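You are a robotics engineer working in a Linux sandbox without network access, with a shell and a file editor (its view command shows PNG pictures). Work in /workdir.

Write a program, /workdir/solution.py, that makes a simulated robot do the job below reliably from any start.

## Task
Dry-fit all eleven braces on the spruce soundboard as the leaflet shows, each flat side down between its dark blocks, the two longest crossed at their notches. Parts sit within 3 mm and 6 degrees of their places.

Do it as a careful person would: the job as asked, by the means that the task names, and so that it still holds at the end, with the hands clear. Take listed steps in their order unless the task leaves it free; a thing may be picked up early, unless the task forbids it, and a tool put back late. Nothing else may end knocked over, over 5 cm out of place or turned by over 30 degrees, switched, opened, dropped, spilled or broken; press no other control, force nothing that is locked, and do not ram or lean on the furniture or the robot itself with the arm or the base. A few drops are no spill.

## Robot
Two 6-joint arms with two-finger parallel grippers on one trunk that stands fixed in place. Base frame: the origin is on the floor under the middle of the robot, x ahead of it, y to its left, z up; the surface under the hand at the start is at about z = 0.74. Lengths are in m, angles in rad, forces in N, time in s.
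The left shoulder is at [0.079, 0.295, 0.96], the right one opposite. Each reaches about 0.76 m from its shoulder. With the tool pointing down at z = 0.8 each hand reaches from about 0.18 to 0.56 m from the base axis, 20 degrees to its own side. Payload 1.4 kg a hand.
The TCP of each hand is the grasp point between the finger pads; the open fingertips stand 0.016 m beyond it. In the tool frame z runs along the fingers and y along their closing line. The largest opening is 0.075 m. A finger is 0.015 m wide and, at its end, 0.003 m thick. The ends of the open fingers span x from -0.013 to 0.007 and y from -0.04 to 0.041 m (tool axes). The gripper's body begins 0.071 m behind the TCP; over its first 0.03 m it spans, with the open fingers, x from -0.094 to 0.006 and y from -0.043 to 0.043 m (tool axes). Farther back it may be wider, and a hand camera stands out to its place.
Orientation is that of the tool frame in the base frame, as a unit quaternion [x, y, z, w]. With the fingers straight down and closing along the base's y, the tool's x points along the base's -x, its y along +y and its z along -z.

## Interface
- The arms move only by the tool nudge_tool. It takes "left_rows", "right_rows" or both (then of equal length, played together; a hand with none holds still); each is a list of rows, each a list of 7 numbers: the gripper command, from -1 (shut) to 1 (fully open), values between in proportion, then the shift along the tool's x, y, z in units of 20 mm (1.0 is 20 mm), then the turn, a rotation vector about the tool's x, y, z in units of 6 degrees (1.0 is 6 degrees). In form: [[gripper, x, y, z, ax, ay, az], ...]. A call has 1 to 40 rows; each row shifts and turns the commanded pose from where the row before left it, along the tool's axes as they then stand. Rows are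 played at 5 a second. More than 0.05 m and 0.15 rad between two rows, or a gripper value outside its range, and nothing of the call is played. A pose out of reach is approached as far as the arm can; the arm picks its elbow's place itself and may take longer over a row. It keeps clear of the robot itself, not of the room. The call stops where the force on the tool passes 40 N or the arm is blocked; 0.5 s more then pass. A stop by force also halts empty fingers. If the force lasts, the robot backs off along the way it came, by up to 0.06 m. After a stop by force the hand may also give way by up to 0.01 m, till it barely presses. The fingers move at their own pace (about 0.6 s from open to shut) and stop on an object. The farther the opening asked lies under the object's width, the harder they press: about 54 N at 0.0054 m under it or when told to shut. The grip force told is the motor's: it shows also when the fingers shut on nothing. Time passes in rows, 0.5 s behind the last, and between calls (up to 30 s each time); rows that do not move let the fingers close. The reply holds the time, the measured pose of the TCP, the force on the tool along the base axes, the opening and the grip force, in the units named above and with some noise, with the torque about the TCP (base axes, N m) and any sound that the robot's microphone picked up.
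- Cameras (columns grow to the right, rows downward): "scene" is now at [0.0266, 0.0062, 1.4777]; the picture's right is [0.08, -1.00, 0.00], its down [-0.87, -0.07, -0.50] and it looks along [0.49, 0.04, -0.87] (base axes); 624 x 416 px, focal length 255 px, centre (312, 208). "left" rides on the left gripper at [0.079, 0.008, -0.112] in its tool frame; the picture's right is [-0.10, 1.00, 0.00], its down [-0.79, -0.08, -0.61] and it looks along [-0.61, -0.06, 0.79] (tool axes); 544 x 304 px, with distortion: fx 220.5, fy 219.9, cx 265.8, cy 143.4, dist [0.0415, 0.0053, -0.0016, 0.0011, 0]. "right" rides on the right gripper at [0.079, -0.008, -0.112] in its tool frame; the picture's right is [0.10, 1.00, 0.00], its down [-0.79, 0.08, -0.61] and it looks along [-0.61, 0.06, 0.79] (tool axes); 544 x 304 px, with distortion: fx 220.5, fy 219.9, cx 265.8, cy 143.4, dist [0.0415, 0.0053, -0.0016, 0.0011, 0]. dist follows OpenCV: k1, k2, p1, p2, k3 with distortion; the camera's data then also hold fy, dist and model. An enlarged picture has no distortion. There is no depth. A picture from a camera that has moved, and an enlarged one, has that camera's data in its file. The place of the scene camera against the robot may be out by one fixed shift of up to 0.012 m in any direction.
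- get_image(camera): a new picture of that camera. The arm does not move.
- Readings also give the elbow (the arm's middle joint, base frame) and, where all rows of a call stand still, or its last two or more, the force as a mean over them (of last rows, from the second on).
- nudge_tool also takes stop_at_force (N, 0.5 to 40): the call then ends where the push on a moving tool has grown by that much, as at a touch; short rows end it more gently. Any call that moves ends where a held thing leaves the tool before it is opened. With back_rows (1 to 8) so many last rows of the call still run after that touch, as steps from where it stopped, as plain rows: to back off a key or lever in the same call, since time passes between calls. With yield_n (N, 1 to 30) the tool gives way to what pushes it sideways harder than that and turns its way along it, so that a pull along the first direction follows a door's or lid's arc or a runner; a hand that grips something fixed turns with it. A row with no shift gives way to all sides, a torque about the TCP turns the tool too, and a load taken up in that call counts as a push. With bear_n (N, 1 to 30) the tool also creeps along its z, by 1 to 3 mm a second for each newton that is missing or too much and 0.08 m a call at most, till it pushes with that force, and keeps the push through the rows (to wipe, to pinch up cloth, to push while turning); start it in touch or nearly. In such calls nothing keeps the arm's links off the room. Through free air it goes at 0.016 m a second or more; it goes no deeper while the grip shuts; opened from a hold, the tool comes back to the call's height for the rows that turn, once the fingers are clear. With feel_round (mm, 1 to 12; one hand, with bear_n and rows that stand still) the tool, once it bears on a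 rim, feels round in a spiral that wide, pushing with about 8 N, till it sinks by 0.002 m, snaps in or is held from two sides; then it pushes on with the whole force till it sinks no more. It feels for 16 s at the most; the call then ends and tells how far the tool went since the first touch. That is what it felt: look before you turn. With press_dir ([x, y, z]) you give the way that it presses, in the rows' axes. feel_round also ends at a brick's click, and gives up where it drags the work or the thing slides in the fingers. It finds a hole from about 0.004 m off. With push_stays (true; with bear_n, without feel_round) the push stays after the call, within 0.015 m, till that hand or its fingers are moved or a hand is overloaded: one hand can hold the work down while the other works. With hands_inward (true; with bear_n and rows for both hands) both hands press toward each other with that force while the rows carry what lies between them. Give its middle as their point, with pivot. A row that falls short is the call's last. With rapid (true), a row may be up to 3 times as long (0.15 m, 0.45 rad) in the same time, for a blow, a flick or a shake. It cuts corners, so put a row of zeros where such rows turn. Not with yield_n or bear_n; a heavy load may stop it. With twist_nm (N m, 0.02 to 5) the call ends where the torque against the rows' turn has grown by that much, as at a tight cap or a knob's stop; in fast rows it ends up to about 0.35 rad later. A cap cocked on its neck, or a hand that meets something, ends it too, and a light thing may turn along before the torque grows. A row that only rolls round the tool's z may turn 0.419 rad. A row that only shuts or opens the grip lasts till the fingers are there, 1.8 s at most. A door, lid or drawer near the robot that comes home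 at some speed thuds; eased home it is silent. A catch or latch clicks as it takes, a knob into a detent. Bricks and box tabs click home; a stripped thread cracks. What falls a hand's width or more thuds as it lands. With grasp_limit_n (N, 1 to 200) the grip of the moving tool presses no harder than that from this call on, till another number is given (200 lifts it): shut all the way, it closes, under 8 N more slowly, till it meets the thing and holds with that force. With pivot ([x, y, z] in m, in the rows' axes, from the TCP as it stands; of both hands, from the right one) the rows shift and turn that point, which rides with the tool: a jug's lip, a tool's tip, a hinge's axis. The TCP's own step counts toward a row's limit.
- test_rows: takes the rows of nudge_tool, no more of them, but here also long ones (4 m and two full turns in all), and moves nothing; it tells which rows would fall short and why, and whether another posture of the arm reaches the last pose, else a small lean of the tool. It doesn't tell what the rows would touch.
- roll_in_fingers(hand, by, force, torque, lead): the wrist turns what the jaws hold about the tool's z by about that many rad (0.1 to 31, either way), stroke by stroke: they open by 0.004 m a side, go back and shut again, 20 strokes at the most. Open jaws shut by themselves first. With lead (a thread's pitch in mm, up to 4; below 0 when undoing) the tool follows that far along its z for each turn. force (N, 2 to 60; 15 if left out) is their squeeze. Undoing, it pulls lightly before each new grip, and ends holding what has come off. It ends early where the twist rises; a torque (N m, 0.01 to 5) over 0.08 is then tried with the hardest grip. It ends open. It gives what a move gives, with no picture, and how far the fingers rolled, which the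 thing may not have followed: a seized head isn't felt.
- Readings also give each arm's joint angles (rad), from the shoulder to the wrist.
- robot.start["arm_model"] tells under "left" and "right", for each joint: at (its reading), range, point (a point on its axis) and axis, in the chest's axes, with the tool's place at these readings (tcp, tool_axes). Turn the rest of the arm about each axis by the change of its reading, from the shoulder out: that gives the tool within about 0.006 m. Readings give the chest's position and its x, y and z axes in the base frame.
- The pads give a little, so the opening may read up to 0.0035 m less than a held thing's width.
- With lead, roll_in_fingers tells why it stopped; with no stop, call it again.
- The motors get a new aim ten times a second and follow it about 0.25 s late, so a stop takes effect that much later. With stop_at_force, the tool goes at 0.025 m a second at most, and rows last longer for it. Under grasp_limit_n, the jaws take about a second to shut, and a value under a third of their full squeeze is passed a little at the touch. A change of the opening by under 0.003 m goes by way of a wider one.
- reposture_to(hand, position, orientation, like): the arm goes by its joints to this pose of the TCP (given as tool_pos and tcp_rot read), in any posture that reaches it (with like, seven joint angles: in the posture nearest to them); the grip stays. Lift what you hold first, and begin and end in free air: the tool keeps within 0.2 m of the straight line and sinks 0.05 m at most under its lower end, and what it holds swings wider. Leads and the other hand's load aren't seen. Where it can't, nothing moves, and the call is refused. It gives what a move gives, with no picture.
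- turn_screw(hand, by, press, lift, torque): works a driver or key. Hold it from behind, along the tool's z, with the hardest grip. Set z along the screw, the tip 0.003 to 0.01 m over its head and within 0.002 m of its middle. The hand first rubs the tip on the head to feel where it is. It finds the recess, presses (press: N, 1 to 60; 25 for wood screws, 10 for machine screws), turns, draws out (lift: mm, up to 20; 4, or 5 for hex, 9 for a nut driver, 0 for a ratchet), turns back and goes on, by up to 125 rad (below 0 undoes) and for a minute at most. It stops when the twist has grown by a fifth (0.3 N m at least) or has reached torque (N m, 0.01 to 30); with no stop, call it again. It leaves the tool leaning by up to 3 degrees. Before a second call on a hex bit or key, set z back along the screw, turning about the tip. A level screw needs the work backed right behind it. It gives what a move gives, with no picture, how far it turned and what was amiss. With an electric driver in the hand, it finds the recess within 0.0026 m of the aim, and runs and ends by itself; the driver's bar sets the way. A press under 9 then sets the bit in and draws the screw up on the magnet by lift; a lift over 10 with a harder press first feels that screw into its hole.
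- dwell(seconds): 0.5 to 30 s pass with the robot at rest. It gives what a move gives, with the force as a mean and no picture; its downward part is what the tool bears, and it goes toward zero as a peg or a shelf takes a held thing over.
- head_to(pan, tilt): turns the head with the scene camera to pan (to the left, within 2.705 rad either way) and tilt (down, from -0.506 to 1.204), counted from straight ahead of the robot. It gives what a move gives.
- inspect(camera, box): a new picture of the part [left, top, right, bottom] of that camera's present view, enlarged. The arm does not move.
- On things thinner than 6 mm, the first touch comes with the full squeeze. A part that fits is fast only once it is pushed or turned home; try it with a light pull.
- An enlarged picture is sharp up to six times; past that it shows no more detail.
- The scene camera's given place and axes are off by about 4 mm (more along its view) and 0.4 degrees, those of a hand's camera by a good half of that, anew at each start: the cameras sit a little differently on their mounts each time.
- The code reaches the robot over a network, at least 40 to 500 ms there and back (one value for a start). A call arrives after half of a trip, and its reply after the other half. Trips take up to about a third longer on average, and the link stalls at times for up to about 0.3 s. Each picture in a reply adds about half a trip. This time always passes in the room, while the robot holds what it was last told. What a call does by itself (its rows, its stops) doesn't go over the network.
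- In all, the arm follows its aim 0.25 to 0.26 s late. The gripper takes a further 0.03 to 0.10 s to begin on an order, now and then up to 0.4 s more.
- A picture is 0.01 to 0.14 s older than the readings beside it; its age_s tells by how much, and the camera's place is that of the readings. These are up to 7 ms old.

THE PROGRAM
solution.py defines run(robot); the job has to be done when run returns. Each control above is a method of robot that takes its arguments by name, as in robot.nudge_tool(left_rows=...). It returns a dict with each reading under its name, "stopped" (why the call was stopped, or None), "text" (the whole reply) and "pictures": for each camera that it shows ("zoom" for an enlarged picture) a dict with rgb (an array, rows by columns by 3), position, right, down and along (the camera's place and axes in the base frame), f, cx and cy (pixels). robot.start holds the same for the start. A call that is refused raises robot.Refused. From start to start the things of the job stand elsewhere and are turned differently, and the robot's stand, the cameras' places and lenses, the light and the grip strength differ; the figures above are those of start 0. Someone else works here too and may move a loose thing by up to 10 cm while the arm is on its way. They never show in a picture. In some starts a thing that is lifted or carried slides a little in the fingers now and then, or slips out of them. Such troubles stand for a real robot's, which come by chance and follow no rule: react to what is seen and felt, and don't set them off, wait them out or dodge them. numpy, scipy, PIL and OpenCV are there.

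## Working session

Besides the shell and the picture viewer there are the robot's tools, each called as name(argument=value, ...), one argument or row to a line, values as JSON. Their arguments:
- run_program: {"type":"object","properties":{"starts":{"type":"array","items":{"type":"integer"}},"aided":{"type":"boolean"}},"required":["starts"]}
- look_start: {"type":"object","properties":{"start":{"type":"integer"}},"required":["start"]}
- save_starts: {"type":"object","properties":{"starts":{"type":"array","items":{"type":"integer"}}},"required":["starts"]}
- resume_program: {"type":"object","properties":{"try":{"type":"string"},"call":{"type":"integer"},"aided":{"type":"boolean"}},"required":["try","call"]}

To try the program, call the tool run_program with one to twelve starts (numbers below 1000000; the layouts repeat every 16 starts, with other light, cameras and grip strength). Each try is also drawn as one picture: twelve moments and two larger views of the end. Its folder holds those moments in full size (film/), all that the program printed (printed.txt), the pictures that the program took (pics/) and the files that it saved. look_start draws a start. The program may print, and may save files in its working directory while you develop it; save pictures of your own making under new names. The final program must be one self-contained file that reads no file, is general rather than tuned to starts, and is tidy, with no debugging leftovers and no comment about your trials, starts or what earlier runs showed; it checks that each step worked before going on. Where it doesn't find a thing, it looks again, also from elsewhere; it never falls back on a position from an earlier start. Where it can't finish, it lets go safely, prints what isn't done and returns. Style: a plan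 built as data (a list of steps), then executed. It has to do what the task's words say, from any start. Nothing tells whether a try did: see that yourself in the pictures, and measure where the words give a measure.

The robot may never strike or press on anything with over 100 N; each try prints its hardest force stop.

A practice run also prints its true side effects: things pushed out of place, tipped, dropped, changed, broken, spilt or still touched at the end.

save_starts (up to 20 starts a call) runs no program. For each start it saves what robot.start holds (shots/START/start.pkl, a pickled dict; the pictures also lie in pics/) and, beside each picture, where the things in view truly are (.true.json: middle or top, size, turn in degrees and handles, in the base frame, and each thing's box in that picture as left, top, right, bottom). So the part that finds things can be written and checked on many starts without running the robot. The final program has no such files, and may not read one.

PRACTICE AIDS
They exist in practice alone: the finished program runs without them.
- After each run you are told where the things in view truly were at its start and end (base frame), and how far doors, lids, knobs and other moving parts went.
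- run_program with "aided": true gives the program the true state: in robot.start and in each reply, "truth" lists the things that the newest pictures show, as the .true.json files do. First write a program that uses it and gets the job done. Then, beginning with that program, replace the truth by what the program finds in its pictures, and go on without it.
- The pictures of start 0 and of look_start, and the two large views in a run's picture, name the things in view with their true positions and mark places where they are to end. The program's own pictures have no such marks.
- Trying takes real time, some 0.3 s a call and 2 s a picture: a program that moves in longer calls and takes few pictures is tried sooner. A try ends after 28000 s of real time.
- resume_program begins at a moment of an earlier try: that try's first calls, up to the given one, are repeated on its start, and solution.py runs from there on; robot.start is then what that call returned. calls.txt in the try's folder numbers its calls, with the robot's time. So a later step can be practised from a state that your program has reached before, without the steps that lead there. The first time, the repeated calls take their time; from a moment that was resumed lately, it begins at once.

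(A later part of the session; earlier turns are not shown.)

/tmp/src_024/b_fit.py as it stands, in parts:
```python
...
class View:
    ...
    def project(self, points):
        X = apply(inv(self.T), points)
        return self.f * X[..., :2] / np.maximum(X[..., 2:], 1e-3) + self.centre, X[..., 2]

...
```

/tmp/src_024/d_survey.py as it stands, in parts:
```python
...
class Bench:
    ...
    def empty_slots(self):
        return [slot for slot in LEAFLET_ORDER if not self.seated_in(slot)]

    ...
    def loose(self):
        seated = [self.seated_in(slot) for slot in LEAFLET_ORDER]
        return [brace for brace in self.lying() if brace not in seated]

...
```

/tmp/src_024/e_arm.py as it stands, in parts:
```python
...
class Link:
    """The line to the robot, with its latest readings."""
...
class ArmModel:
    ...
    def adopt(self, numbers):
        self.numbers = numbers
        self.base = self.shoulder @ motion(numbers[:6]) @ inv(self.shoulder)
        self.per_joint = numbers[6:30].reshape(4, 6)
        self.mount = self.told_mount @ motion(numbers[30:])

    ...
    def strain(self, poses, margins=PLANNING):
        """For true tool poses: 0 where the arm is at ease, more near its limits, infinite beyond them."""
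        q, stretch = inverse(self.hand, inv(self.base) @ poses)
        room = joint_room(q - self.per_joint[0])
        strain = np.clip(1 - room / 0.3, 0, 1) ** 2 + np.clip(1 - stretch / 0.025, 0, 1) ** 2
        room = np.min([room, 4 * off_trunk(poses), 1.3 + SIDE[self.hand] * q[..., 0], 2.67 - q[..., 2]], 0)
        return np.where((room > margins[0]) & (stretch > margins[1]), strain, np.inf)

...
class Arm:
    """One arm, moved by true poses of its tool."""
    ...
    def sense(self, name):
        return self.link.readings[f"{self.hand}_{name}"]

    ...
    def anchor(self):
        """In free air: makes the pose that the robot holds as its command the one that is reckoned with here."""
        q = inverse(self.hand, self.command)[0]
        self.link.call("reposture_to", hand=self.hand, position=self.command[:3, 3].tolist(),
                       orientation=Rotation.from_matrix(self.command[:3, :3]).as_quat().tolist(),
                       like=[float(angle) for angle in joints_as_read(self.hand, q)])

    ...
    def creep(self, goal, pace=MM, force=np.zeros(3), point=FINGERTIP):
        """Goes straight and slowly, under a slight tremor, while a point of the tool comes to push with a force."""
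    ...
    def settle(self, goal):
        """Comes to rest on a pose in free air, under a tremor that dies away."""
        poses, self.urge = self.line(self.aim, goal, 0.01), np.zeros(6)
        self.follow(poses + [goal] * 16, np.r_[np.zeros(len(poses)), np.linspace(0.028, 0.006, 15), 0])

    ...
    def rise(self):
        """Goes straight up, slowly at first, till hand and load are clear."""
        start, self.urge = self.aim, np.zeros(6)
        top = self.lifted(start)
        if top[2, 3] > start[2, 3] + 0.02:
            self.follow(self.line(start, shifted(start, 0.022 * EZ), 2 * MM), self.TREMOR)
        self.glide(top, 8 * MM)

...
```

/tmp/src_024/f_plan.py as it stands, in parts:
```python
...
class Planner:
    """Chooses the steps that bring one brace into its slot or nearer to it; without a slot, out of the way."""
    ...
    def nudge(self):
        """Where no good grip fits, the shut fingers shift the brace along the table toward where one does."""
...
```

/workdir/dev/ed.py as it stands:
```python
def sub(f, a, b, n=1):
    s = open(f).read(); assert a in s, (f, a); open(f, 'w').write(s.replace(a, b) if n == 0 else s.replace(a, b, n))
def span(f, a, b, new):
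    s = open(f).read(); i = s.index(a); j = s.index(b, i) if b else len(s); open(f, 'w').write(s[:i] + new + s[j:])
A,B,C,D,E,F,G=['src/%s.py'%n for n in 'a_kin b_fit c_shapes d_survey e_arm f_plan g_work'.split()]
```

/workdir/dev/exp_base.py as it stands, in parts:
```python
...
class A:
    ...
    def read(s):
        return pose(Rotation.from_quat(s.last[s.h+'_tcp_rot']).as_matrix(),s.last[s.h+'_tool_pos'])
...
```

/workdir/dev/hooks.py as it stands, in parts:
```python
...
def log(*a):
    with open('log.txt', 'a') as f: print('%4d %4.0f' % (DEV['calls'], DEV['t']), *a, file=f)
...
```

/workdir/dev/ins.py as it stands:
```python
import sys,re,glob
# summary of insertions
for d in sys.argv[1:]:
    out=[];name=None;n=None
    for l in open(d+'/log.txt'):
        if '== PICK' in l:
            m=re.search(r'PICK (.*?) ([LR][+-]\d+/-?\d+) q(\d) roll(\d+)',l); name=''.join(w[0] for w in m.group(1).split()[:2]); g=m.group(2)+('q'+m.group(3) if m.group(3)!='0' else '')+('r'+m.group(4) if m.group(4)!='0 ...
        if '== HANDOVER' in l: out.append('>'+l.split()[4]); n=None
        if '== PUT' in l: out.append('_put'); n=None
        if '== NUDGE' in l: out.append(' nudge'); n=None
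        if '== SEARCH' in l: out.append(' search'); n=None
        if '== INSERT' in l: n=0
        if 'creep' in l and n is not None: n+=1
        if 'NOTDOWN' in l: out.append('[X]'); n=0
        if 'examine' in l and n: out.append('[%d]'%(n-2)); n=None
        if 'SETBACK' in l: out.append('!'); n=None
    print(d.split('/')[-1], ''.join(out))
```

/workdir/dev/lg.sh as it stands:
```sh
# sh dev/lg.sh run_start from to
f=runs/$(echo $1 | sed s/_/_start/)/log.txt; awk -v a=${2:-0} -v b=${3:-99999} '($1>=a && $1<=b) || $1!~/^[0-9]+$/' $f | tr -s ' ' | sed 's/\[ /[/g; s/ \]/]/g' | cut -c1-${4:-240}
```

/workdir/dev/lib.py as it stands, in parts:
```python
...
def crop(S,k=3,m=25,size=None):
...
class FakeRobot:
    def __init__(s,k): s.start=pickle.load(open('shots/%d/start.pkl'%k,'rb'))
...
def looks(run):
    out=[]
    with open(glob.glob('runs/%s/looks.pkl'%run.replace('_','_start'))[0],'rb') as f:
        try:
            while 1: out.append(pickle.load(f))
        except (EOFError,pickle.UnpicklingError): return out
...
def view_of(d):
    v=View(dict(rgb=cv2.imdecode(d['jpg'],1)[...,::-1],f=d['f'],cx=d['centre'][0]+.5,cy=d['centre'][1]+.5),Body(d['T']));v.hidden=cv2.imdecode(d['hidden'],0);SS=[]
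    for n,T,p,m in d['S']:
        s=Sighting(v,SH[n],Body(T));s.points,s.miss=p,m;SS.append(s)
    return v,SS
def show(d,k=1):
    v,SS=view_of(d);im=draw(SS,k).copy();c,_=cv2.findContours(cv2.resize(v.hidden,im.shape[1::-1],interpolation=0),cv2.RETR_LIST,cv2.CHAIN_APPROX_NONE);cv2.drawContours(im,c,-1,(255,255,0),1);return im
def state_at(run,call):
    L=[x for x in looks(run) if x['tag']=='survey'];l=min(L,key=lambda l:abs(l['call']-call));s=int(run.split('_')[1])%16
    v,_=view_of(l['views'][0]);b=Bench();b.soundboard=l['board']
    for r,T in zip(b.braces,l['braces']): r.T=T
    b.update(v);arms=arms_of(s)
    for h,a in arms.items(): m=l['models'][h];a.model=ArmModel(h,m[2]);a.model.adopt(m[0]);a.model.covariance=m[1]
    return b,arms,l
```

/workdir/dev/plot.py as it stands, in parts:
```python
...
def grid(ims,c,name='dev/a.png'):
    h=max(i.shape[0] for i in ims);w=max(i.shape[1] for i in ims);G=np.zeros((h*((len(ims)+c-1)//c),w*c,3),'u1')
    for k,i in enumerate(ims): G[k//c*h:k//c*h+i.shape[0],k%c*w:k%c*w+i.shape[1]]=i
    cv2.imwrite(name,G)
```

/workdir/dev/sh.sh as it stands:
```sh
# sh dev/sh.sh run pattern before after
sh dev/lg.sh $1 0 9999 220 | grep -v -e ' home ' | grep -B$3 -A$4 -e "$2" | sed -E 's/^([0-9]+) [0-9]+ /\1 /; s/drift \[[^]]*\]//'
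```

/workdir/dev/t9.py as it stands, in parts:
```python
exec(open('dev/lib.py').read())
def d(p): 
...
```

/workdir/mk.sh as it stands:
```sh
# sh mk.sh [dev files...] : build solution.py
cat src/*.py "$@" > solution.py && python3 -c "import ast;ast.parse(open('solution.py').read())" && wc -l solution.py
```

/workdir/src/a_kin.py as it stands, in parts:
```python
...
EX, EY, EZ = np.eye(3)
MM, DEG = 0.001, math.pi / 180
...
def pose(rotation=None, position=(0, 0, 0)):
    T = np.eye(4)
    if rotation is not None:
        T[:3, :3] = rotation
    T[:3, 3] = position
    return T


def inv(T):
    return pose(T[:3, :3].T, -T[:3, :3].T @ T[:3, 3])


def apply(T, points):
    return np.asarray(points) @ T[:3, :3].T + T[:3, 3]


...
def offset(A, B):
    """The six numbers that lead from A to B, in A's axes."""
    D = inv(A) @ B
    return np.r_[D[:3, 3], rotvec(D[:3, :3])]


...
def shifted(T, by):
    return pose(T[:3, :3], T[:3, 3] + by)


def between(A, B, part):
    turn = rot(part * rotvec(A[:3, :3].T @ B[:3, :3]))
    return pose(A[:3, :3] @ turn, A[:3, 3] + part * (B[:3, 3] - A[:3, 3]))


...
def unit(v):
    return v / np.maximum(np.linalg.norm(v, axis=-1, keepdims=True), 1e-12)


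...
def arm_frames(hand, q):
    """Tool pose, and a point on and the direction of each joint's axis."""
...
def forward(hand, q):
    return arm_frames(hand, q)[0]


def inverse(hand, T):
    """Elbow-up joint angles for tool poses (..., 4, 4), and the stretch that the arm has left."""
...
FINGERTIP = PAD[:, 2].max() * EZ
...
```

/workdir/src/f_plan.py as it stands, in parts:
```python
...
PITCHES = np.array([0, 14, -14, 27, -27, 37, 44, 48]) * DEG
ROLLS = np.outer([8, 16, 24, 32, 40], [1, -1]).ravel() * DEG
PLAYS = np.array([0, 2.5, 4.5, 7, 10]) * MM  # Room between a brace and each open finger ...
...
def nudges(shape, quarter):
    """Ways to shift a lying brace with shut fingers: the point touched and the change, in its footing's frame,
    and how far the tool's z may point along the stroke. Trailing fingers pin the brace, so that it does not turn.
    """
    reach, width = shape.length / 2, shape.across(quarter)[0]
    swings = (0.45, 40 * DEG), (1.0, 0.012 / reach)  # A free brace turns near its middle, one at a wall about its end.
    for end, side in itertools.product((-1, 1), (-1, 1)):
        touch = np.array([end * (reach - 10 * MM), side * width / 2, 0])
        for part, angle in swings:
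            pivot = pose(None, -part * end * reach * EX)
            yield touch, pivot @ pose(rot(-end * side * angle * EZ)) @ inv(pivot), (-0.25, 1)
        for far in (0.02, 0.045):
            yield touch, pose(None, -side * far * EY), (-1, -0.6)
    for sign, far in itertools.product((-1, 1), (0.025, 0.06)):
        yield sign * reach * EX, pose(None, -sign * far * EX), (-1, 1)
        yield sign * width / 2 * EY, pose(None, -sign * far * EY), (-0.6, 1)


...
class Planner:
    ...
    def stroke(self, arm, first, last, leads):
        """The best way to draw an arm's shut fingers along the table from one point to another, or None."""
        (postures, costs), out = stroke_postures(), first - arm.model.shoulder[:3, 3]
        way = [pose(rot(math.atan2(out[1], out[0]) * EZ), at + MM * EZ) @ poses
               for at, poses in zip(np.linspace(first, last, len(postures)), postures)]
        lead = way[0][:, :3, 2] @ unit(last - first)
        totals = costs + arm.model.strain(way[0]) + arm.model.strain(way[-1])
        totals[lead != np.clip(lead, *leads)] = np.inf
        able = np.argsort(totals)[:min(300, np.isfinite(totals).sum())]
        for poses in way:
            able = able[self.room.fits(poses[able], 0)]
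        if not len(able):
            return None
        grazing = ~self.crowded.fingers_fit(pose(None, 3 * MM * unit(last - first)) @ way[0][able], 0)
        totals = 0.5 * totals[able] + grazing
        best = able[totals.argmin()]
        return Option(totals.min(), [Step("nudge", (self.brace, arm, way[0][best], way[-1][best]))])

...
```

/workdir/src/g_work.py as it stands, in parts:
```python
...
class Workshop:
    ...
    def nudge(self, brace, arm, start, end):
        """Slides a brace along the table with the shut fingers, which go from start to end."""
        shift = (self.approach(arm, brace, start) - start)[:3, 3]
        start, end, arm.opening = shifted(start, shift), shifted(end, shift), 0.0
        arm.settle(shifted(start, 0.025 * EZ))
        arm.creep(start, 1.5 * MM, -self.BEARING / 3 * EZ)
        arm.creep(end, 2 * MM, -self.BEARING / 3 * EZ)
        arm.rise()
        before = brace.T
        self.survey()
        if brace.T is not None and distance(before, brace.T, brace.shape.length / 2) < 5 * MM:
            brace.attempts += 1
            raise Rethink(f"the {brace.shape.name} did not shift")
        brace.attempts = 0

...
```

```bash
cd /workdir; python3 dev/ins.py runs/024_start* | cut -c1-420; for r in 85 101; do echo "-- $r"; sh dev/sh.sh 024_$r 'force on the tool' 6 2 | cut -c1-170; done
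```

```text
024_start101  lc:L+0/-0[0] sc:R+0/-0_put sc:L+9/37[3] fn:R+7/14_put fn:L+3/-0[0] ts:L+0/0[0] lt:R-14/44[0] mt:R+0/14[0] nudge nudge! nudge nudge nudge nudge! nudge! nudge nudge st:L-35/37q3>R+6/27[0] lf:L-0/44[0] lf:L+3/0[0] sf:R-4/37! sf:R-4/37[0] sf:L+7/14[0]
024_start20  lc:L+0/-0[0] sc:R+9/14[2] fn:R-3/0_put fn:L+3/-0[0] ts:L+0/0[0] lt:R+0/0[0] mt:R-8/37[0] st:L+0/0_put st:R+0/-0[0] lf:L+0/0_put lf:R+0/27[0] lf:L+0/0[0] sf:R+0/27[0] sf:L+7/27!_put sf:L+0/-0[0]
024_start25  lc:L+0/-0[0] sc:R+9/-0[3] fn:R+0/27[0] ts:L+0/0[0] lt:R+0/14[0] mt:R+0/0[0] st:L+0/0_put st:R+0/-0[0] lf:L+0/0_put lf:R+0/-0[0] lf:L+0/0[0] sf:R+0/14[0] sf:L+0/0[0]
024_start29  lc:L+0/-0[0] sc:R+9/14[2] fn:R-3/0_put fn:L+3/-0[9] ts:L+0/0[5] lt:R+0/14[0] mt:R+0/0[0] st:L+13/27_put st:R+0/0[0] lf:L+0/0_put lf:R+0/27![X]_put lf:R+0/27[0] lf:L+0/14[0] sf:R+0/27[0] sf:L+0/14[0]
024_start30  lc:L+0/-0[0] sc:L+42/44[5] fn:R-3/0_put fn:L+3/-0[0] ts:L-6/0[0] lt:R+0/14[0] mt:R+0/14[0] st:L+0/37[0] lf:L-0/-14[0] lf:L+0/0[0] sf:L+0/0_put sf:R+0/37[0] sf:R-4/14[0]
024_start32  lc:L+0/-0[0] sc:R+9/14[2] fn:R-3/0_put fn:L+3/-0[0] ts:L+0/0[0] lt:R+0/0[0] mt:R+12/-14[0] st:L+0/37[0] lf:L+0/0[0] lf:L+0/0[0] sf:R+0/0_put sf:R+0/14[0] sf:L+0/0[0]
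024_start39  lc:L+0/-0[0] sc:L+85/48_put sc:L+9/14[2] fn:R+0/27! fn:R-7/27! fn:R-7/27! fn:R+0/37_put fn:L-7/14[0] ts:L+0/14! ts:L-6/14[0] lt:R+0/14[0] mt:R+0/14[0] nudge! st:L-19/37r16_put st:R-0/14[0] lf:L+0/0_put lf:R+3/37[0] lf:L+9/14q1>R-16/37[0] sf:R+0/37[0] sf:L+0/0[0]
024_start40  lc:L+0/-0[0] sc:R-9/44[2] fn:R-13/-14q2! fn:R-3/0_put fn:L+3/-0[0] ts:L-6/0[0] nudge lt:R-24/27q3>L+14/48[0] mt:R+0/27[0] st:L+0/27_put st:R-0/14[0] lf:L+0/0_put lf:R-0/37[0] lf:L-3/14! lf:L-6/27[X][20] sf:R+0/0_put sf:R+0/37[0] sf:L+4/27[0]
024_start42  lc:L+0/-0[0] sc:R+9/14!_put sc:R+9/27[2] fn:R-3/0_put fn:L+3/-0[0] ts:L+0/0[0] lt:R+0/0[0] mt:R+0/0[0] st:L+38/48! st:L+0/48r8[0] lf:L-0/-14[0] lf:L+0/0[0] sf:L+0/0_put sf:R+0/27[0] sf:R+0/14[0]
024_start60  lc:L+0/-0_put lc:R+0/14[0] sc:R+9/14[2] fn:R+13/0! fn:R-7/-14_put fn:L+10/-0[0] ts:L-61/14q1>R-0/37[0] lt:R-10/14[0] mt:R+16/-14q1>L-24/14_put mt:R+0/14[0] st:L+0/0_put st:R+3/-0[0] lf:L+0/0_put lf:R+0/27[0] lf:L+0/14[0] sf:R+0/27[0] sf:L+0/14[4]
024_start67  lc:L-0/14_put lc:R+0/27[0] sc:R+42/44>L-25/-27_put sc:L+9/27[2] fn:R-3/0! fn:R+3/-0_put fn:L+0/14[0] ts:L-6/44[0] lt:R-5/14[0] mt:R+0/27[0] st:L+0/0_put st:R-0/14[0] lf:L+0/0_put lf:R+0/44[0] lf:L+0/14[2] sf:R-4/44[0] sf:L+7/14!_put sf:R-4/14!_put sf:R+4/-0[0]
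024_start85  lc:L+0/-0[0] sc:R+0/-0_put sc:L+9/37[3] fn:R+7/14! fn:R+17/14q1! fn:R+7/14q2! fn:R-7/27_put fn:L+7/-0[0] ts:L+0/0[0] lt:R-14/44[0] mt:R+0/14[0] nudge nudge! nudge! st:L-25/37r32[0] lf:L-0/44[0] lf:L+3/14[0] sf:R-4/37[0] sf:L-7/27[9]
-- 85
 572 1080 tip [1.6 -1.6 0.9]
 574 1091 tip [4.4 1.4 1.3]
 586 1105 survey XXXXXX..... board [-0. 0. -0.]
 586 1105 == NUDGE short tone bar [48.2 -20.7 5.4] [56.9 29.4] at [724.3 436.7] yaw -80 tilt 53
 594 1127 examine 96%74,0%0,93%41 116/116 115/116 59/59 0.94 moved [0.4 -0.5 -0.8 0.9 1.1] roll 2 cam [0.3 0.2 -0.2] 
 596 1138 tip [-3.1 0.2 0.4]
 597 1141 TEXT nudge_tool stops so far: 1, the hardest at 40 N | stopped in row 12 (left hand): the force on the tool passed its limit at 40 N (the readings are from afte
 597 1141 SETBACK stopped in row 12 (left hand): the force on the tool passed its limit at 40 N (the readings are from after the stop); the commanded pose is now the meas
 597 1141 tip [-41.8 -24.9 0.6]
 612 1158 survey XXXXXX..... board [-0. -0. -0.]
 612 1158 == NUDGE short tone bar [48.2 -20.5 4.2] [56.6 29.4] at [723.8 436.2] yaw -80 tilt 50
 620 1180 examine 93%74,0%0,0%0 116/116 114/116 74/76 0.80 moved [-0.6 0.9 1.5 -0.7 -1.4] roll 1 cam [0.1 -0.5 -0.3] 
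 622 1191 tip [-2.8 -0.1 1.]
 623 1196 TEXT nudge_tool stops so far: 2, the hardest at 40 N | stopped in row 22 (left hand): the force on the tool passed its limit at 40 N (the readings are from afte
 623 1196 SETBACK stopped in row 22 (left hand): the force on the tool passed its limit at 40 N (the readings are from after the stop); the commanded pose is now the meas
 623 1196 tip [-23.5 -14. -1.]
 639 1216 survey XXXXXX..... board [-0. 0. -0.]
-- 101
 623 1176 tip [-3.3 -1.4 -1.1]
 625 1187 tip [-2.3 1.4 -1.2]
 637 1200 survey XXXXXX..... board [0. 0. -0.]
 637 1200 == NUDGE short tone bar [47.5 -0.5 30.4] [59.7 -23.] at [699.5 412.6] yaw 83 tilt 43
 645 1223 examine 93%79,0%0,0%0 118/118 112/118 51/52 0.91 moved [-0.3 -0.4 -0.4 0.3 0.2] roll 1 cam [0.4 -0.3 0.1] 
 647 1234 tip [-1.5 -1.3 2.3]
 648 1236 TEXT nudge_tool stops so far: 1, the hardest at 40 N | stopped in row 11 (left hand): the force on the tool passed its limit at 40 N (the readings are from afte
 648 1236 SETBACK stopped in row 11 (left hand): the force on the tool passed its limit at 40 N (the readings are from after the stop); the commanded pose is now the meas
 648 1236 tip [-46.9 18.3 -1.2]
 664 1255 survey XXXXXX..... board [0. -0. 0.]
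 664 1255 == NUDGE short tone bar [47.5 -0.9 30.5] [59.9 -22.8] at [699. 412.3] yaw 83 tilt 47
 672 1275 examine 93%79,0%0,0%0 118/118 111/118 31/40 0.89 moved [-0.1 -0.3 -0.2 0. -0.1] roll -1 cam [0.1 0.1 0.2] 
 674 1286 tip [-1.2 1.2 1.4]
 675 1288 TEXT nudge_tool stops so far: 2, the hardest at 40 N | stopped in row 8 (left hand): the force on the tool passed its limit at 40 N (the readings are from after
 675 1288 SETBACK stopped in row 8 (left hand): the force on the tool passed its limit at 40 N (the readings are from after the stop); the commanded pose is now the measu
 675 1288 tip [-50.9 19.1 1.4]
 691 1308 survey XXXXXX..... board [-0. 0. 0.]
```

```bash
cd /workdir && grep -h -E 'NUDGE|  tip|PICK short tone' runs/024_start101/log.txt | tr -s ' ' | cut -c1-150; cat > /tmp/c2.py <<'E'
exec(open('dev/lib.py').read())
ims=[]
for run in sys.argv[1:]:
  L=[l for l in looks(run) if l['tag']=='survey']
  cs=[int(l.split()[0]) for l in open('runs/%s/log.txt'%run.replace('_','_start')) if 'NUDGE' in l]
  k=[i for i,l in enumerate(L) if l['call']>=cs[0]][0]
  for l in [l for l in L[k:] if l['call']<cs[-1]+30]:
    v,_=view_of(l['views'][0]);u=v.project(np.array([[.69,.40,.75]]))[0][0].astype(int)
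    im=v.rgb[max(u[1]-100,0):u[1]+70,max(u[0]-160,0):u[0]+160].astype('u1')[...,::-1].copy();cv2.putText(im,str(l['call']),(2,14),0,.5,(255,255,255));ims.append(im)
grid(ims,3)
E
python3 /tmp/c2.py 024_101
```

```text
 532 951 == NUDGE short tone bar [-43. 21.5 4.4] [-58. -14.3] at [ 772.8 444.1] yaw -76 tilt 59
 542 985 tip [-0.5 -1.8 0.4]
 544 996 tip [ 3.6 -1.1 2.8]
 556 1010 == NUDGE short tone bar [-0. -0.1 31. ] [-42.2 -6.7] at [ 714.9 433.5] yaw -81 tilt 37
 568 1041 == NUDGE short tone bar [ 0. 21.7 3.6] [-40.6 -7.3] at [ 715.6 432.6] yaw -81 tilt 41
 577 1071 tip [-2.1 -4.2 -2.5]
 578 1077 tip [ 3.1 -1.5 0.2]
 590 1090 == NUDGE short tone bar [-66. 0.9 6.5] [ 6.2 -36.8] at [ 687.8 431.1] yaw -81 tilt 38
 600 1124 tip [ 0. -2.2 1.2]
 601 1129 tip [-2.9 -1.1 -1.3]
 614 1148 == NUDGE short tone bar [-71. -0.9 6.5] [ 4.2 -77.9] at [ 691.3 424.7] yaw -87 tilt 29
 623 1176 tip [-3.3 -1.4 -1.1]
 625 1187 tip [-2.3 1.4 -1.2]
 637 1200 == NUDGE short tone bar [47.5 -0.5 30.4] [ 59.7 -23. ] at [ 699.5 412.6] yaw 83 tilt 43
 647 1234 tip [-1.5 -1.3 2.3]
 648 1236 tip [-46.9 18.3 -1.2]
 664 1255 == NUDGE short tone bar [47.5 -0.9 30.5] [ 59.9 -22.8] at [ 699. 412.3] yaw 83 tilt 47
 674 1286 tip [-1.2 1.2 1.4]
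 675 1288 tip [-50.9 19.1 1.4]
 691 1308 == NUDGE short tone bar [47.5 -0.9 30.4] [ 59.9 -22.9] at [ 698.8 412.1] yaw 83 tilt 47
 701 1339 tip [-1. -2.5 1. ]
 702 1348 tip [-4. -1.4 -2.1]
 715 1366 == NUDGE short tone bar [ 71. 0.1 6.5] [-49.8 -58.6] at [ 719.2 398.2] yaw 49 tilt 48
 724 1398 tip [-2.6 -0.4 -1.3]
 726 1409 tip [ 0.8 3. -1. ]
 738 1422 == PICK short tone bar L-35/37 q3 roll0 c2.8 [ 717.4 377.4 743.5]
```

View /workdir/dev/a.png

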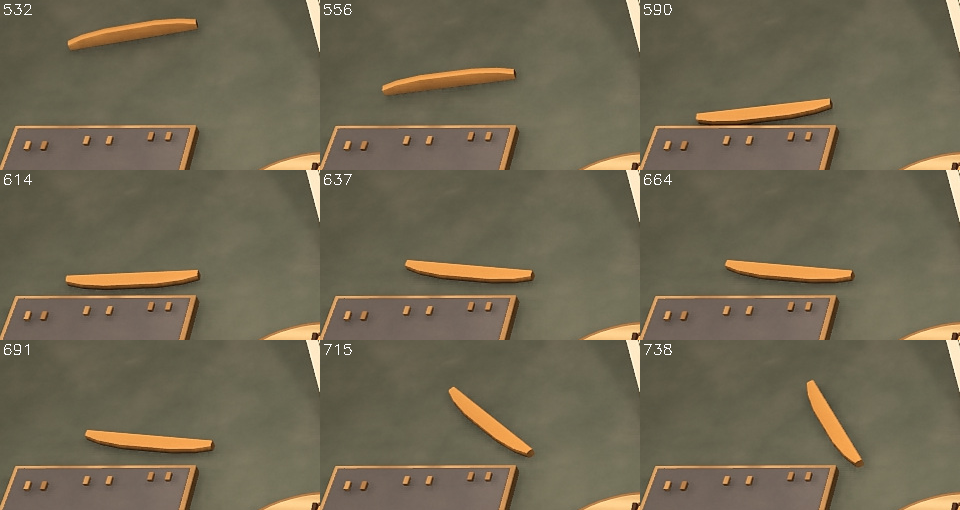

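```bash
cd /workdir && rm -rf runs/024_*/pics; cat > /tmp/c3.py <<'E'
exec(open('dev/lib.py').read())
out=[]
for run,call in (('024_85',586),('024_101',637),('024_101',532)):
  b,arms,l=state_at(run,call)
  slot=b.empty_slots()[0];br=[r for r in b.loose() if r.shape is slot.shape][0]
  o=Planner(arms,b,br,slot,np.random.default_rng(0)).nudge();_,arm,s,e=o.steps[0].details
  print((e-s)[:3,3]*1e3,[math.acos(-T[2,2])/DEG for T in (s,e)])
  for T in (s,between(s,e,.3),e):
    q,st=inverse('left',inv(arm.model.base)@T);_,j,ax=arm_frames('left',q);F=forward('left',q)
    J=np.vstack([np.cross(ax,F[:3,3]-j).T,ax.T]);print(q,'stretch %.1f'%(st*1e3),'N per Nm',np.linalg.norm(np.linalg.inv(J.T)[:3],axis=0))
  out.append((s,e,arm.model.numbers))
pickle.dump(out,open('/tmp/strokes.pkl','wb'))
s,e,n=out[0]
open('dev/x1.py','w').write('''
def run(robot):
    link=Link(robot);arm=Arm.__new__(Arm)
    link.first_pictures=dict(left=robot.get_image(camera='left')['pictures']['left']);arm.__init__(link,'left')
    arm.model.adopt(np.array(%r));s=np.array(%r);e=np.array(%r);arm.opening=0.0
    def go(T,*a):
        try: arm.creep(T,*a)
        except Setback as x: print('STOP',str(x)[:30])
        print('   ',np.round((apply(arm.T,FINGERTIP)-apply(T,FINGERTIP))*1e3,1),arm.sense('ft_force'))
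    for h,f in ((30,0),(30,0),(3,0),(3,0),(2,0),(0,0),(0,1)):
        print('hover',h,'press',f)
        arm.rise();arm.anchor();arm.settle(shifted(s,.04*EZ))
        go(shifted(s,h*MM*EZ),1.5*MM,-f*EZ);go(shifted(e,h*MM*EZ),2*MM,-f*EZ)
    arm.rise()
'''%(n.tolist(),s.tolist(),e.tolist()))
E
python3 /tmp/c3.py; sh mk.sh dev/x1.py
```

```text
[ 56.87  29.34   0.68] [52.92477182035464, 51.524367835097145]
[ 0.09  1.14  1.33 -0.23 -0.06 -0.89] stretch 75.0 N per Nm [ 1.93  4.27  7.47  4.47  1.52  1.19]
[ 0.11  1.2   1.18 -0.14 -0.07 -0.89] stretch 56.0 N per Nm [ 1.86  4.69  8.55  4.91  1.46  1.16]
[ 0.13  1.44  0.66  0.16 -0.09 -0.91] stretch 11.4 N per Nm [  1.72   9.28  18.58   9.72   1.33   1.1 ]
[ 59.72 -22.98  -0.01] [43.2281502873648, 42.927179333984355]
[ 0.33  1.11  1.29 -0.   -0.03  1.22] stretch 69.2 N per Nm [ 1.94  4.37  7.75  4.58  1.31  1.43]
[ 0.3   1.17  1.16  0.06 -0.01  1.23] stretch 54.1 N per Nm [ 1.88  4.75  8.7   4.97  1.27  1.39]
[ 0.26  1.36  0.77  0.28  0.02  1.27] stretch 17.7 N per Nm [  1.76   7.56  14.94   7.91   1.18   1.3 ]
[-58.04 -14.28   2.62] [58.84951825856184, 40.268664012332536]
[ 0.21  1.6   0.49  0.03 -0.05 -1.39] stretch 4.2 N per Nm [  1.7   15.07  30.59  15.77   1.44   0.9 ]
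[ 0.2   1.49  0.65  0.08 -0.04 -1.4 ] stretch 10.8 N per Nm [  1.72   9.52  19.08   9.96   1.37   1.05]
[ 0.2   1.36  0.75  0.34 -0.03 -1.4 ] stretch 16.6 N per Nm [  1.77   7.79  15.42   8.15   1.12   1.36]
2397 solution.py
```

resume_program(
  try="024_start85",
  call=595,
)

```text
start 85: the program ran to its end; ended at 1312 s after 45 calls; force stops 0; side effects: none; picture: runs/025_start85/film.png
truly, at the start (base frame, m): long cross brace middle [0.5, 0.389, 0.758], turned 0.0 degrees; thick shoulder bar middle [0.39, 0.534, 0.748], turned -9.0 degrees; short finger brace middle [0.373, 0.437, 0.756], turned -178.0 degrees; short tone bar middle [0.766, 0.442, 0.746], turned -77.0 degrees; long finger brace middle [0.478, 0.472, 0.756], turned 22.0 degrees; long finger brace middle [0.388, 0.485, 0.756], turned 0.0 degrees; short cross brace middle [0.505, -0.198, 0.758], turned 2.0 degrees; long tone bar middle [0.694, -0.244, 0.755], turned -20.0 degrees; short finger brace middle [0.394, -0.228, 0.756], turned 175.0 degrees; medium tone bar middle [0.434, -0.366, 0.753], turned -66.0 degrees; flat neck graft middle [0.572, -0.334, 0.75], turned 171.0 degrees; spruce soundboard middle [0.505, 0.1, 0.752], turned -90.0 degrees; black brace board middle [0.507, -0.246, 0.747], turned -88.0 degrees; grey brace board middle [0.5, 0.437, 0.747], turned -90.0 degrees
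truly, at the end (base frame, m): long cross brace middle [0.48, 0.083, 0.768], turned -135.0 degrees; thick shoulder bar middle [0.506, 0.248, 0.768], turned 0.0 degrees; short finger brace middle [0.373, 0.437, 0.756], turned -178.0 degrees; short tone bar middle [0.741, 0.449, 0.746], turned -57.0 degrees; long finger brace middle [0.478, 0.472, 0.756], turned 22.0 degrees; long finger brace middle [0.388, 0.485, 0.756], turned 0.0 degrees; short cross brace middle [0.524, 0.09, 0.768], turned -45.0 degrees; long tone bar middle [0.496, -0.013, 0.767], turned 8.0 degrees; short finger brace middle [0.394, -0.228, 0.756], turned 175.0 degrees; medium tone bar middle [0.525, -0.05, 0.767], turned 8.0 degrees; flat neck graft middle [0.505, 0.288, 0.764], turned 0.0 degrees; grey brace board middle [0.5, 0.437, 0.747], turned -90.0 degrees; bracing leaflet middle [0.842, 0.083, 0.873], turned -76.0 degrees; spruce soundboard middle [0.505, 0.1, 0.752], turned -90.0 degrees
hover 30 press 0
    [ 1.2 -0.1  5.8] [-2.3, 0.7, 0.4]
    [ 2.1 -1.9  7.7] [-4.5, 0.3, 0.4]
hover 30 press 0
    [0.5 0.1 3.5] [0.0, 0.1, 0.4]
    [0.7 0.1 3.7] [-3.0, -0.6, -0.6]
hover 3 press 0
    [ 0.4 -3.4  3.1] [1.6, 0.2, 0.8]
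    [0.2 0.1 2.7] [1.6, 0.1, -0.9]
hover 3 press 0
    [ 0.6 -1.1  4.1] [-1.2, -0.1, 1.3]
    [-0.3 -1.3 -0.3] [-1.5, -0.4, 1.0]
hover 2 press 0
    [0.5 0.2 2.8] [1.1, -0.2, 0.3]
    [ 1.3 -1.   4. ] [-1.7, 0.1, 0.4]
hover 0 press 0
    [0.3 0.2 3.4] [0.3, 0.1, 0.0]
    [ 4.4 -1.4  8.8] [0.8, 0.1, 0.6]
hover 0 press 1
    [-1.8 -1.   0.9] [0.1, 0.7, 1.1]
    [-1.5 -2.3  0.3] [-0.1, 0.1, 0.7]
```

```bash
cd /workdir && ls runs/025_start85/film | head -20; cat runs/025_start85/calls.txt | awk '{print $1,$2}' | tail -46 | tr '\n' ';'; python3 - <<'E'
import cv2,glob,numpy as np
f=sorted(glob.glob('runs/025_start85/film/*.png'));print(cv2.imread(f[0]).shape)
E
```

```text
00_0s.png
01_55s.png
02_96s.png
03_149s.png
04_228s.png
05_323s.png
06_405s.png
07_571s.png
08_791s.png
09_976s.png
10_1154s.png
11_1312s.png
595 1132.6;596 1132.7;597 1135.6;598 1137.0;599 1137.8;600 1142.2;601 1145.7;602 1154.3;603 1157.3;604 1158.2;605 1159.0;606 1164.2;607 1167.7;608 1176.1;609 1179.1;610 1179.9;611 1180.7;612 1186.0;613 1193.0;614 1201.5;615 1204.5;616 1206.1;617 1207.0;618 1212.2;619 1219.3;620 1227.7;621 1230.8;622 1232.4;623 1233.2;624 1238.4;625 1245.7;626 1254.3;627 1257.4;628 1259.0;629 1259.8;630 1265.0;631 1272.5;632 1281.0;633 1284.0;634 1285.6;635 1286.4;636 1291.7;637 1299.1;638 1307.6;639 1310.7;640 1312.4;(400, 640, 3)
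```

```bash
cd /workdir && rm -rf runs/025_*/pics; cat > /tmp/e4.py <<'E'
exec(open('dev/ed.py').read())
sub(F,'pose(None, -sign * far * EY), (-0.6, 1)','pose(None, -sign * far * EY), (-0.25, 1)')
sub(F,'[8, 16, 24, 32, 40]','[8, 16, 24, 28, 32, 40]')
sub(F,'totals = costs + arm.model.strain(way[0]) + arm.model.strain(way[-1])\n','totals = costs + 20 * np.maximum(lead - 0.2, 0) ** 2 + arm.model.strain(way[0]) + arm.model.strain(way[-1])\n')
sub(G,'''        arm.creep(start, 1.5 * MM, -self.BEARING / 3 * EZ)
        arm.creep(end, 2 * MM, -self.BEARING / 3 * EZ)
''','''        leading = start[:3, 2] @ unit((end - start)[:3, 3]) > 0.3
        press = 0 if leading else self.BEARING / 3  # Tips that lead would dig into the mat.
        arm.creep(start, 1.5 * MM, -press * EZ)
        arm.creep(end, 2 * MM, -press * EZ)
''')
E
python3 /tmp/e4.py; for r in 85 39 67 40 60 42 20 29; do echo "-- $r"; sh dev/sh.sh 024_$r 'SETBACK t\|SETBACK so\|left the tool' 1 1 | grep -v -e survey -e '^--' -e TEXT -e INSERT -e PUT| cut -c1-175; done
```

```text
-- 85
 274 531 examine 0%0,73%172,0%0 79/109 102/118 54/101 0.64 moved [-1.3 8.6 6.4 10.9 3.8] roll 88 cam [0.3 -0.7 0.3] 
 274 531 SETBACK the flat neck graft lies otherwise than it seemed
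 278 534 == PICK flat neck graft R+17/14 q1 roll0 c1.2 [586.5 -327.2 747.4]
 285 556 examine 0%0,91%211,0%0 127/140 129/140 96/101 0.85 moved [-0.4 4.6 4.6 5.5 5.9] roll 102 cam [-0. 0.3 -0.1] 
 285 556 SETBACK the flat neck graft lies otherwise than it seemed
 289 560 == PICK flat neck graft R+7/14 q2 roll0 c0.9 [585.5 -332.7 752.2]
 296 579 examine 0%0,0%0,0%0 138/138 136/138 104/105 0.89 moved [0.2 -0.3 -0.1 6.3 6.4] roll -176 cam [-0.3 0.1 -0.2] 
 296 579 SETBACK the flat neck graft lies otherwise than it seemed
 300 583 == PICK flat neck graft R-7/27 q0 roll0 c0.4 [585.6 -331.4 746.]
-- 39
 266 524 == PICK flat neck graft R+0/27 q0 roll0 c0.7 [554.6 -440. 740.3]
 277 548 SETBACK the flat neck graft does not lie where it was
 277 548 examine 0%0,0%0,w,w,74%284 136/138 136/138 6/118 0.58 moved [-1.8 0.4 1.8 0.7 1.8] roll 3 cam [-2.9 0.3 0.] 
 291 560 == PICK flat neck graft R-7/27 q0 roll0 c0.7 [554.5 -440. 740.3]
 302 586 SETBACK the flat neck graft does not lie where it was
 302 586 examine 0%0,0%0,w,w,50%304 132/138 137/138 3/116 0.58 moved [-1.8 1. 2.8 1.3 2.8] roll 0 cam [-1.9 -0.5 -0.] 
 316 598 == PICK flat neck graft R-7/27 q0 roll0 c0.8 [554.5 -440. 740.3]
 327 622 SETBACK the flat neck graft does not lie where it was
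 327 622 examine 0%0,0%0,w,w,71%270 132/138 137/138 9/124 0.56 moved [-1. -0.2 -2.6 1.1 -1.2] roll -0 cam [-3.1 1.3 0.5] 
 453 858 inhand 96%327,89%235,94%453 78/80 92/92 185/188 0.80 slid [0.3 -0.2 -0.2 -0.4 -0.5] ends [-2.5 1.1 0.3 54.2 50.] 
 454 860 SETBACK stopped in row 9 (left hand): the held thing left the tool; the commanded pose is now the measured one
 638 1166 examine 0%0,0%0,0%0 112/112 110/112 114/118 0.88 moved [0.3 2.8 4.2 2.9 4.6] roll 92 cam [-0.3 0.1 -0.] 
 638 1166 SETBACK the short tone bar lies otherwise than it seemed
 642 1170 == PICK short tone bar L-19/37 q0 roll16 c2.1 [645.6 497.8 740.1]
-- 67
 332 780 examine 0%0,96%76,0%0 142/142 137/138 141/142 0.87 moved [-0.1 -0.1 0.3 0.8 1.5] roll -1 cam [-0.1 0.3 -0.2] 
 337 797 SETBACK the fingers did not get hold of the flat neck graft
 337 797 close: off [-0.4 -0.6 -1.3] gap 23.0 of 15.0 F 0.0
 944 2092 inhand 90%255,86%217,87%323 23/27 30/30 3/6 0.56 slid [-0.6 -0.1 -0.1 0.8 0.7] ends [-2.6 -1.4 -1.4 20.2 19.8] 
 944 2092 SETBACK the short finger brace needs a new grip
 997 2212 inhand 87%396,87%321,83%336 20/24 26/26 20/21 0.66 slid [-0. -0. -0.1 0.7 0.7] ends [5.5 -1.9 -1. 52.3 52.8] 
 997 2212 SETBACK the short finger brace needs a new grip
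-- 40
 238 498 examine 0%0,0%0,0%0 133/142 129/142 141/142 0.86 moved [-1.5 0.7 0.9 7.3 7.5] roll 180 cam [0. -0.2 -0.2] 
 238 498 SETBACK the flat neck graft lies otherwise than it seemed
 242 502 == PICK flat neck graft R-3/0 q0 roll0 c0.0 [402.7 -449.4 747.8]
 732 1433 examine 0%0,80%315,81%224 76/76 60/72 76/76 0.84 moved [-0.7 -0.2 -0.1 -0.1 -0.] roll 1 cam [-0. 0.7 -0.4] 
 737 1452 SETBACK the fingers did not get hold of the long finger brace
 737 1452 close: off [-1.2 -0.3 -0.8] gap 17.3 of 6.0 F 0.0
-- 60
 268 624 examine 94%190,93%510,95%259 141/142 119/121 109/116 0.84 moved [-0.5 0.4 -0.1 1. 0.1] roll -1 cam [-0.2 0.2 -0.2] 
 278 647 SETBACK something holds up the right hand
-- 42
 188 373 inhand w,98%434,96%256,93%654 54/59 131/135 185/188 0.73 slid [0.5 0.6 -0.8 0.8 0.8] ends [-0.6 9.1 8.1 77.7 79.5] 
 188 373 SETBACK the short cross brace needs a new grip
 543 1026 examine 0%0,0%0,67%433 115/116 110/114 55/71 0.73 moved [1.6 -2.1 -11.1 0.9 10.1] roll -0 cam [0.2 0.1 1.] 
 543 1026 SETBACK the chosen grip on the short tone bar does not fit
 547 1029 == PICK short tone bar L+0/48 q0 roll8 c1.1 [543.7 539.2 745.4]
-- 20
 794 1531 inhand 87%284,87%211,88%320 17/29 14/15 5/13 0.43 slid [-2.5 0.3 0.2 -2.4 2.5] ends [-2.8 -0.3 -0.3 18.7 23.5] 
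 794 1531 SETBACK the short finger brace needs a new grip
-- 29
 666 1302 UNSURE 91%173,95%200,81%330 12/29 23/29 34/39 0.56 slid [-0. 0. -0. 0. -0.] ends [1.5 -1.2 -1.2 15.7 16.1] 
 666 1302 SETBACK the long finger brace needs a new grip
 666 1302 NOTDOWN
```

```bash
cd /workdir && grep -h 'PICK flat' runs/024_start67/log.txt | cut -c1-120; sed -n '266,277p' runs/024_start39/calls.txt | tr '\n' ';'; cat > /tmp/c4.py <<'E'
exec(open('dev/lib.py').read())
ims=[]
for run,c,k in (('024_39',277,2),('024_39',302,2),('024_85',274,0),('024_85',274,1),('024_85',274,2),('024_85',296,0)):
    l=min(looks(run),key=lambda l:abs(l['call']-c));d=l['views'][k]
    if run=='024_39':
        ims.append(show(d));T=l['arms']['right'][0];print(inverse('right',T),offset(d['prior'],d['T'])*1e3)
    else: ims.append(crop(view_of(d)[1],m=30,size=(540,260)))
grid(ims,2)
E
python3 /tmp/c4.py
```

```text
 325  754 == PICK flat neck graft R-3/0 q0 roll0 c0.0 [ 447.2 -424.5  740.1]
 352  812 == PICK flat neck graft R+3/-0 q0 roll0 c0.1 [ 380.8 -427.1  740.1]
 392  913 == PICK flat neck graft L+0/14 q0 roll0 c0.3 [ 377.3   60.   740. ]
266 525.7 s inspect;267 529.2 s inspect;268 537.0 s nudge_tool;269 537.0 s inspect;270 538.2 s dwell;271 544.1 s nudge_tool;272 544.2 s inspect;273 545.3 s dwell;274 545.4 s inspect;275 546.5 s dwell;276 546.6 s inspect;277 547.8 s dwell;(array([-0.36,  1.09,  0.86,  1.16,  0.46,  1.42]), np.float64(0.024659062942985976)) [ 0.06 -0.44 -0.09 -0.68 -0.16  0.45]
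(array([-0.36,  1.08,  0.86,  1.15,  0.46,  1.43]), np.float64(0.024607720291088597)) [ 0.1   0.06  0.09  0.07 -0.06 -0.01]
```

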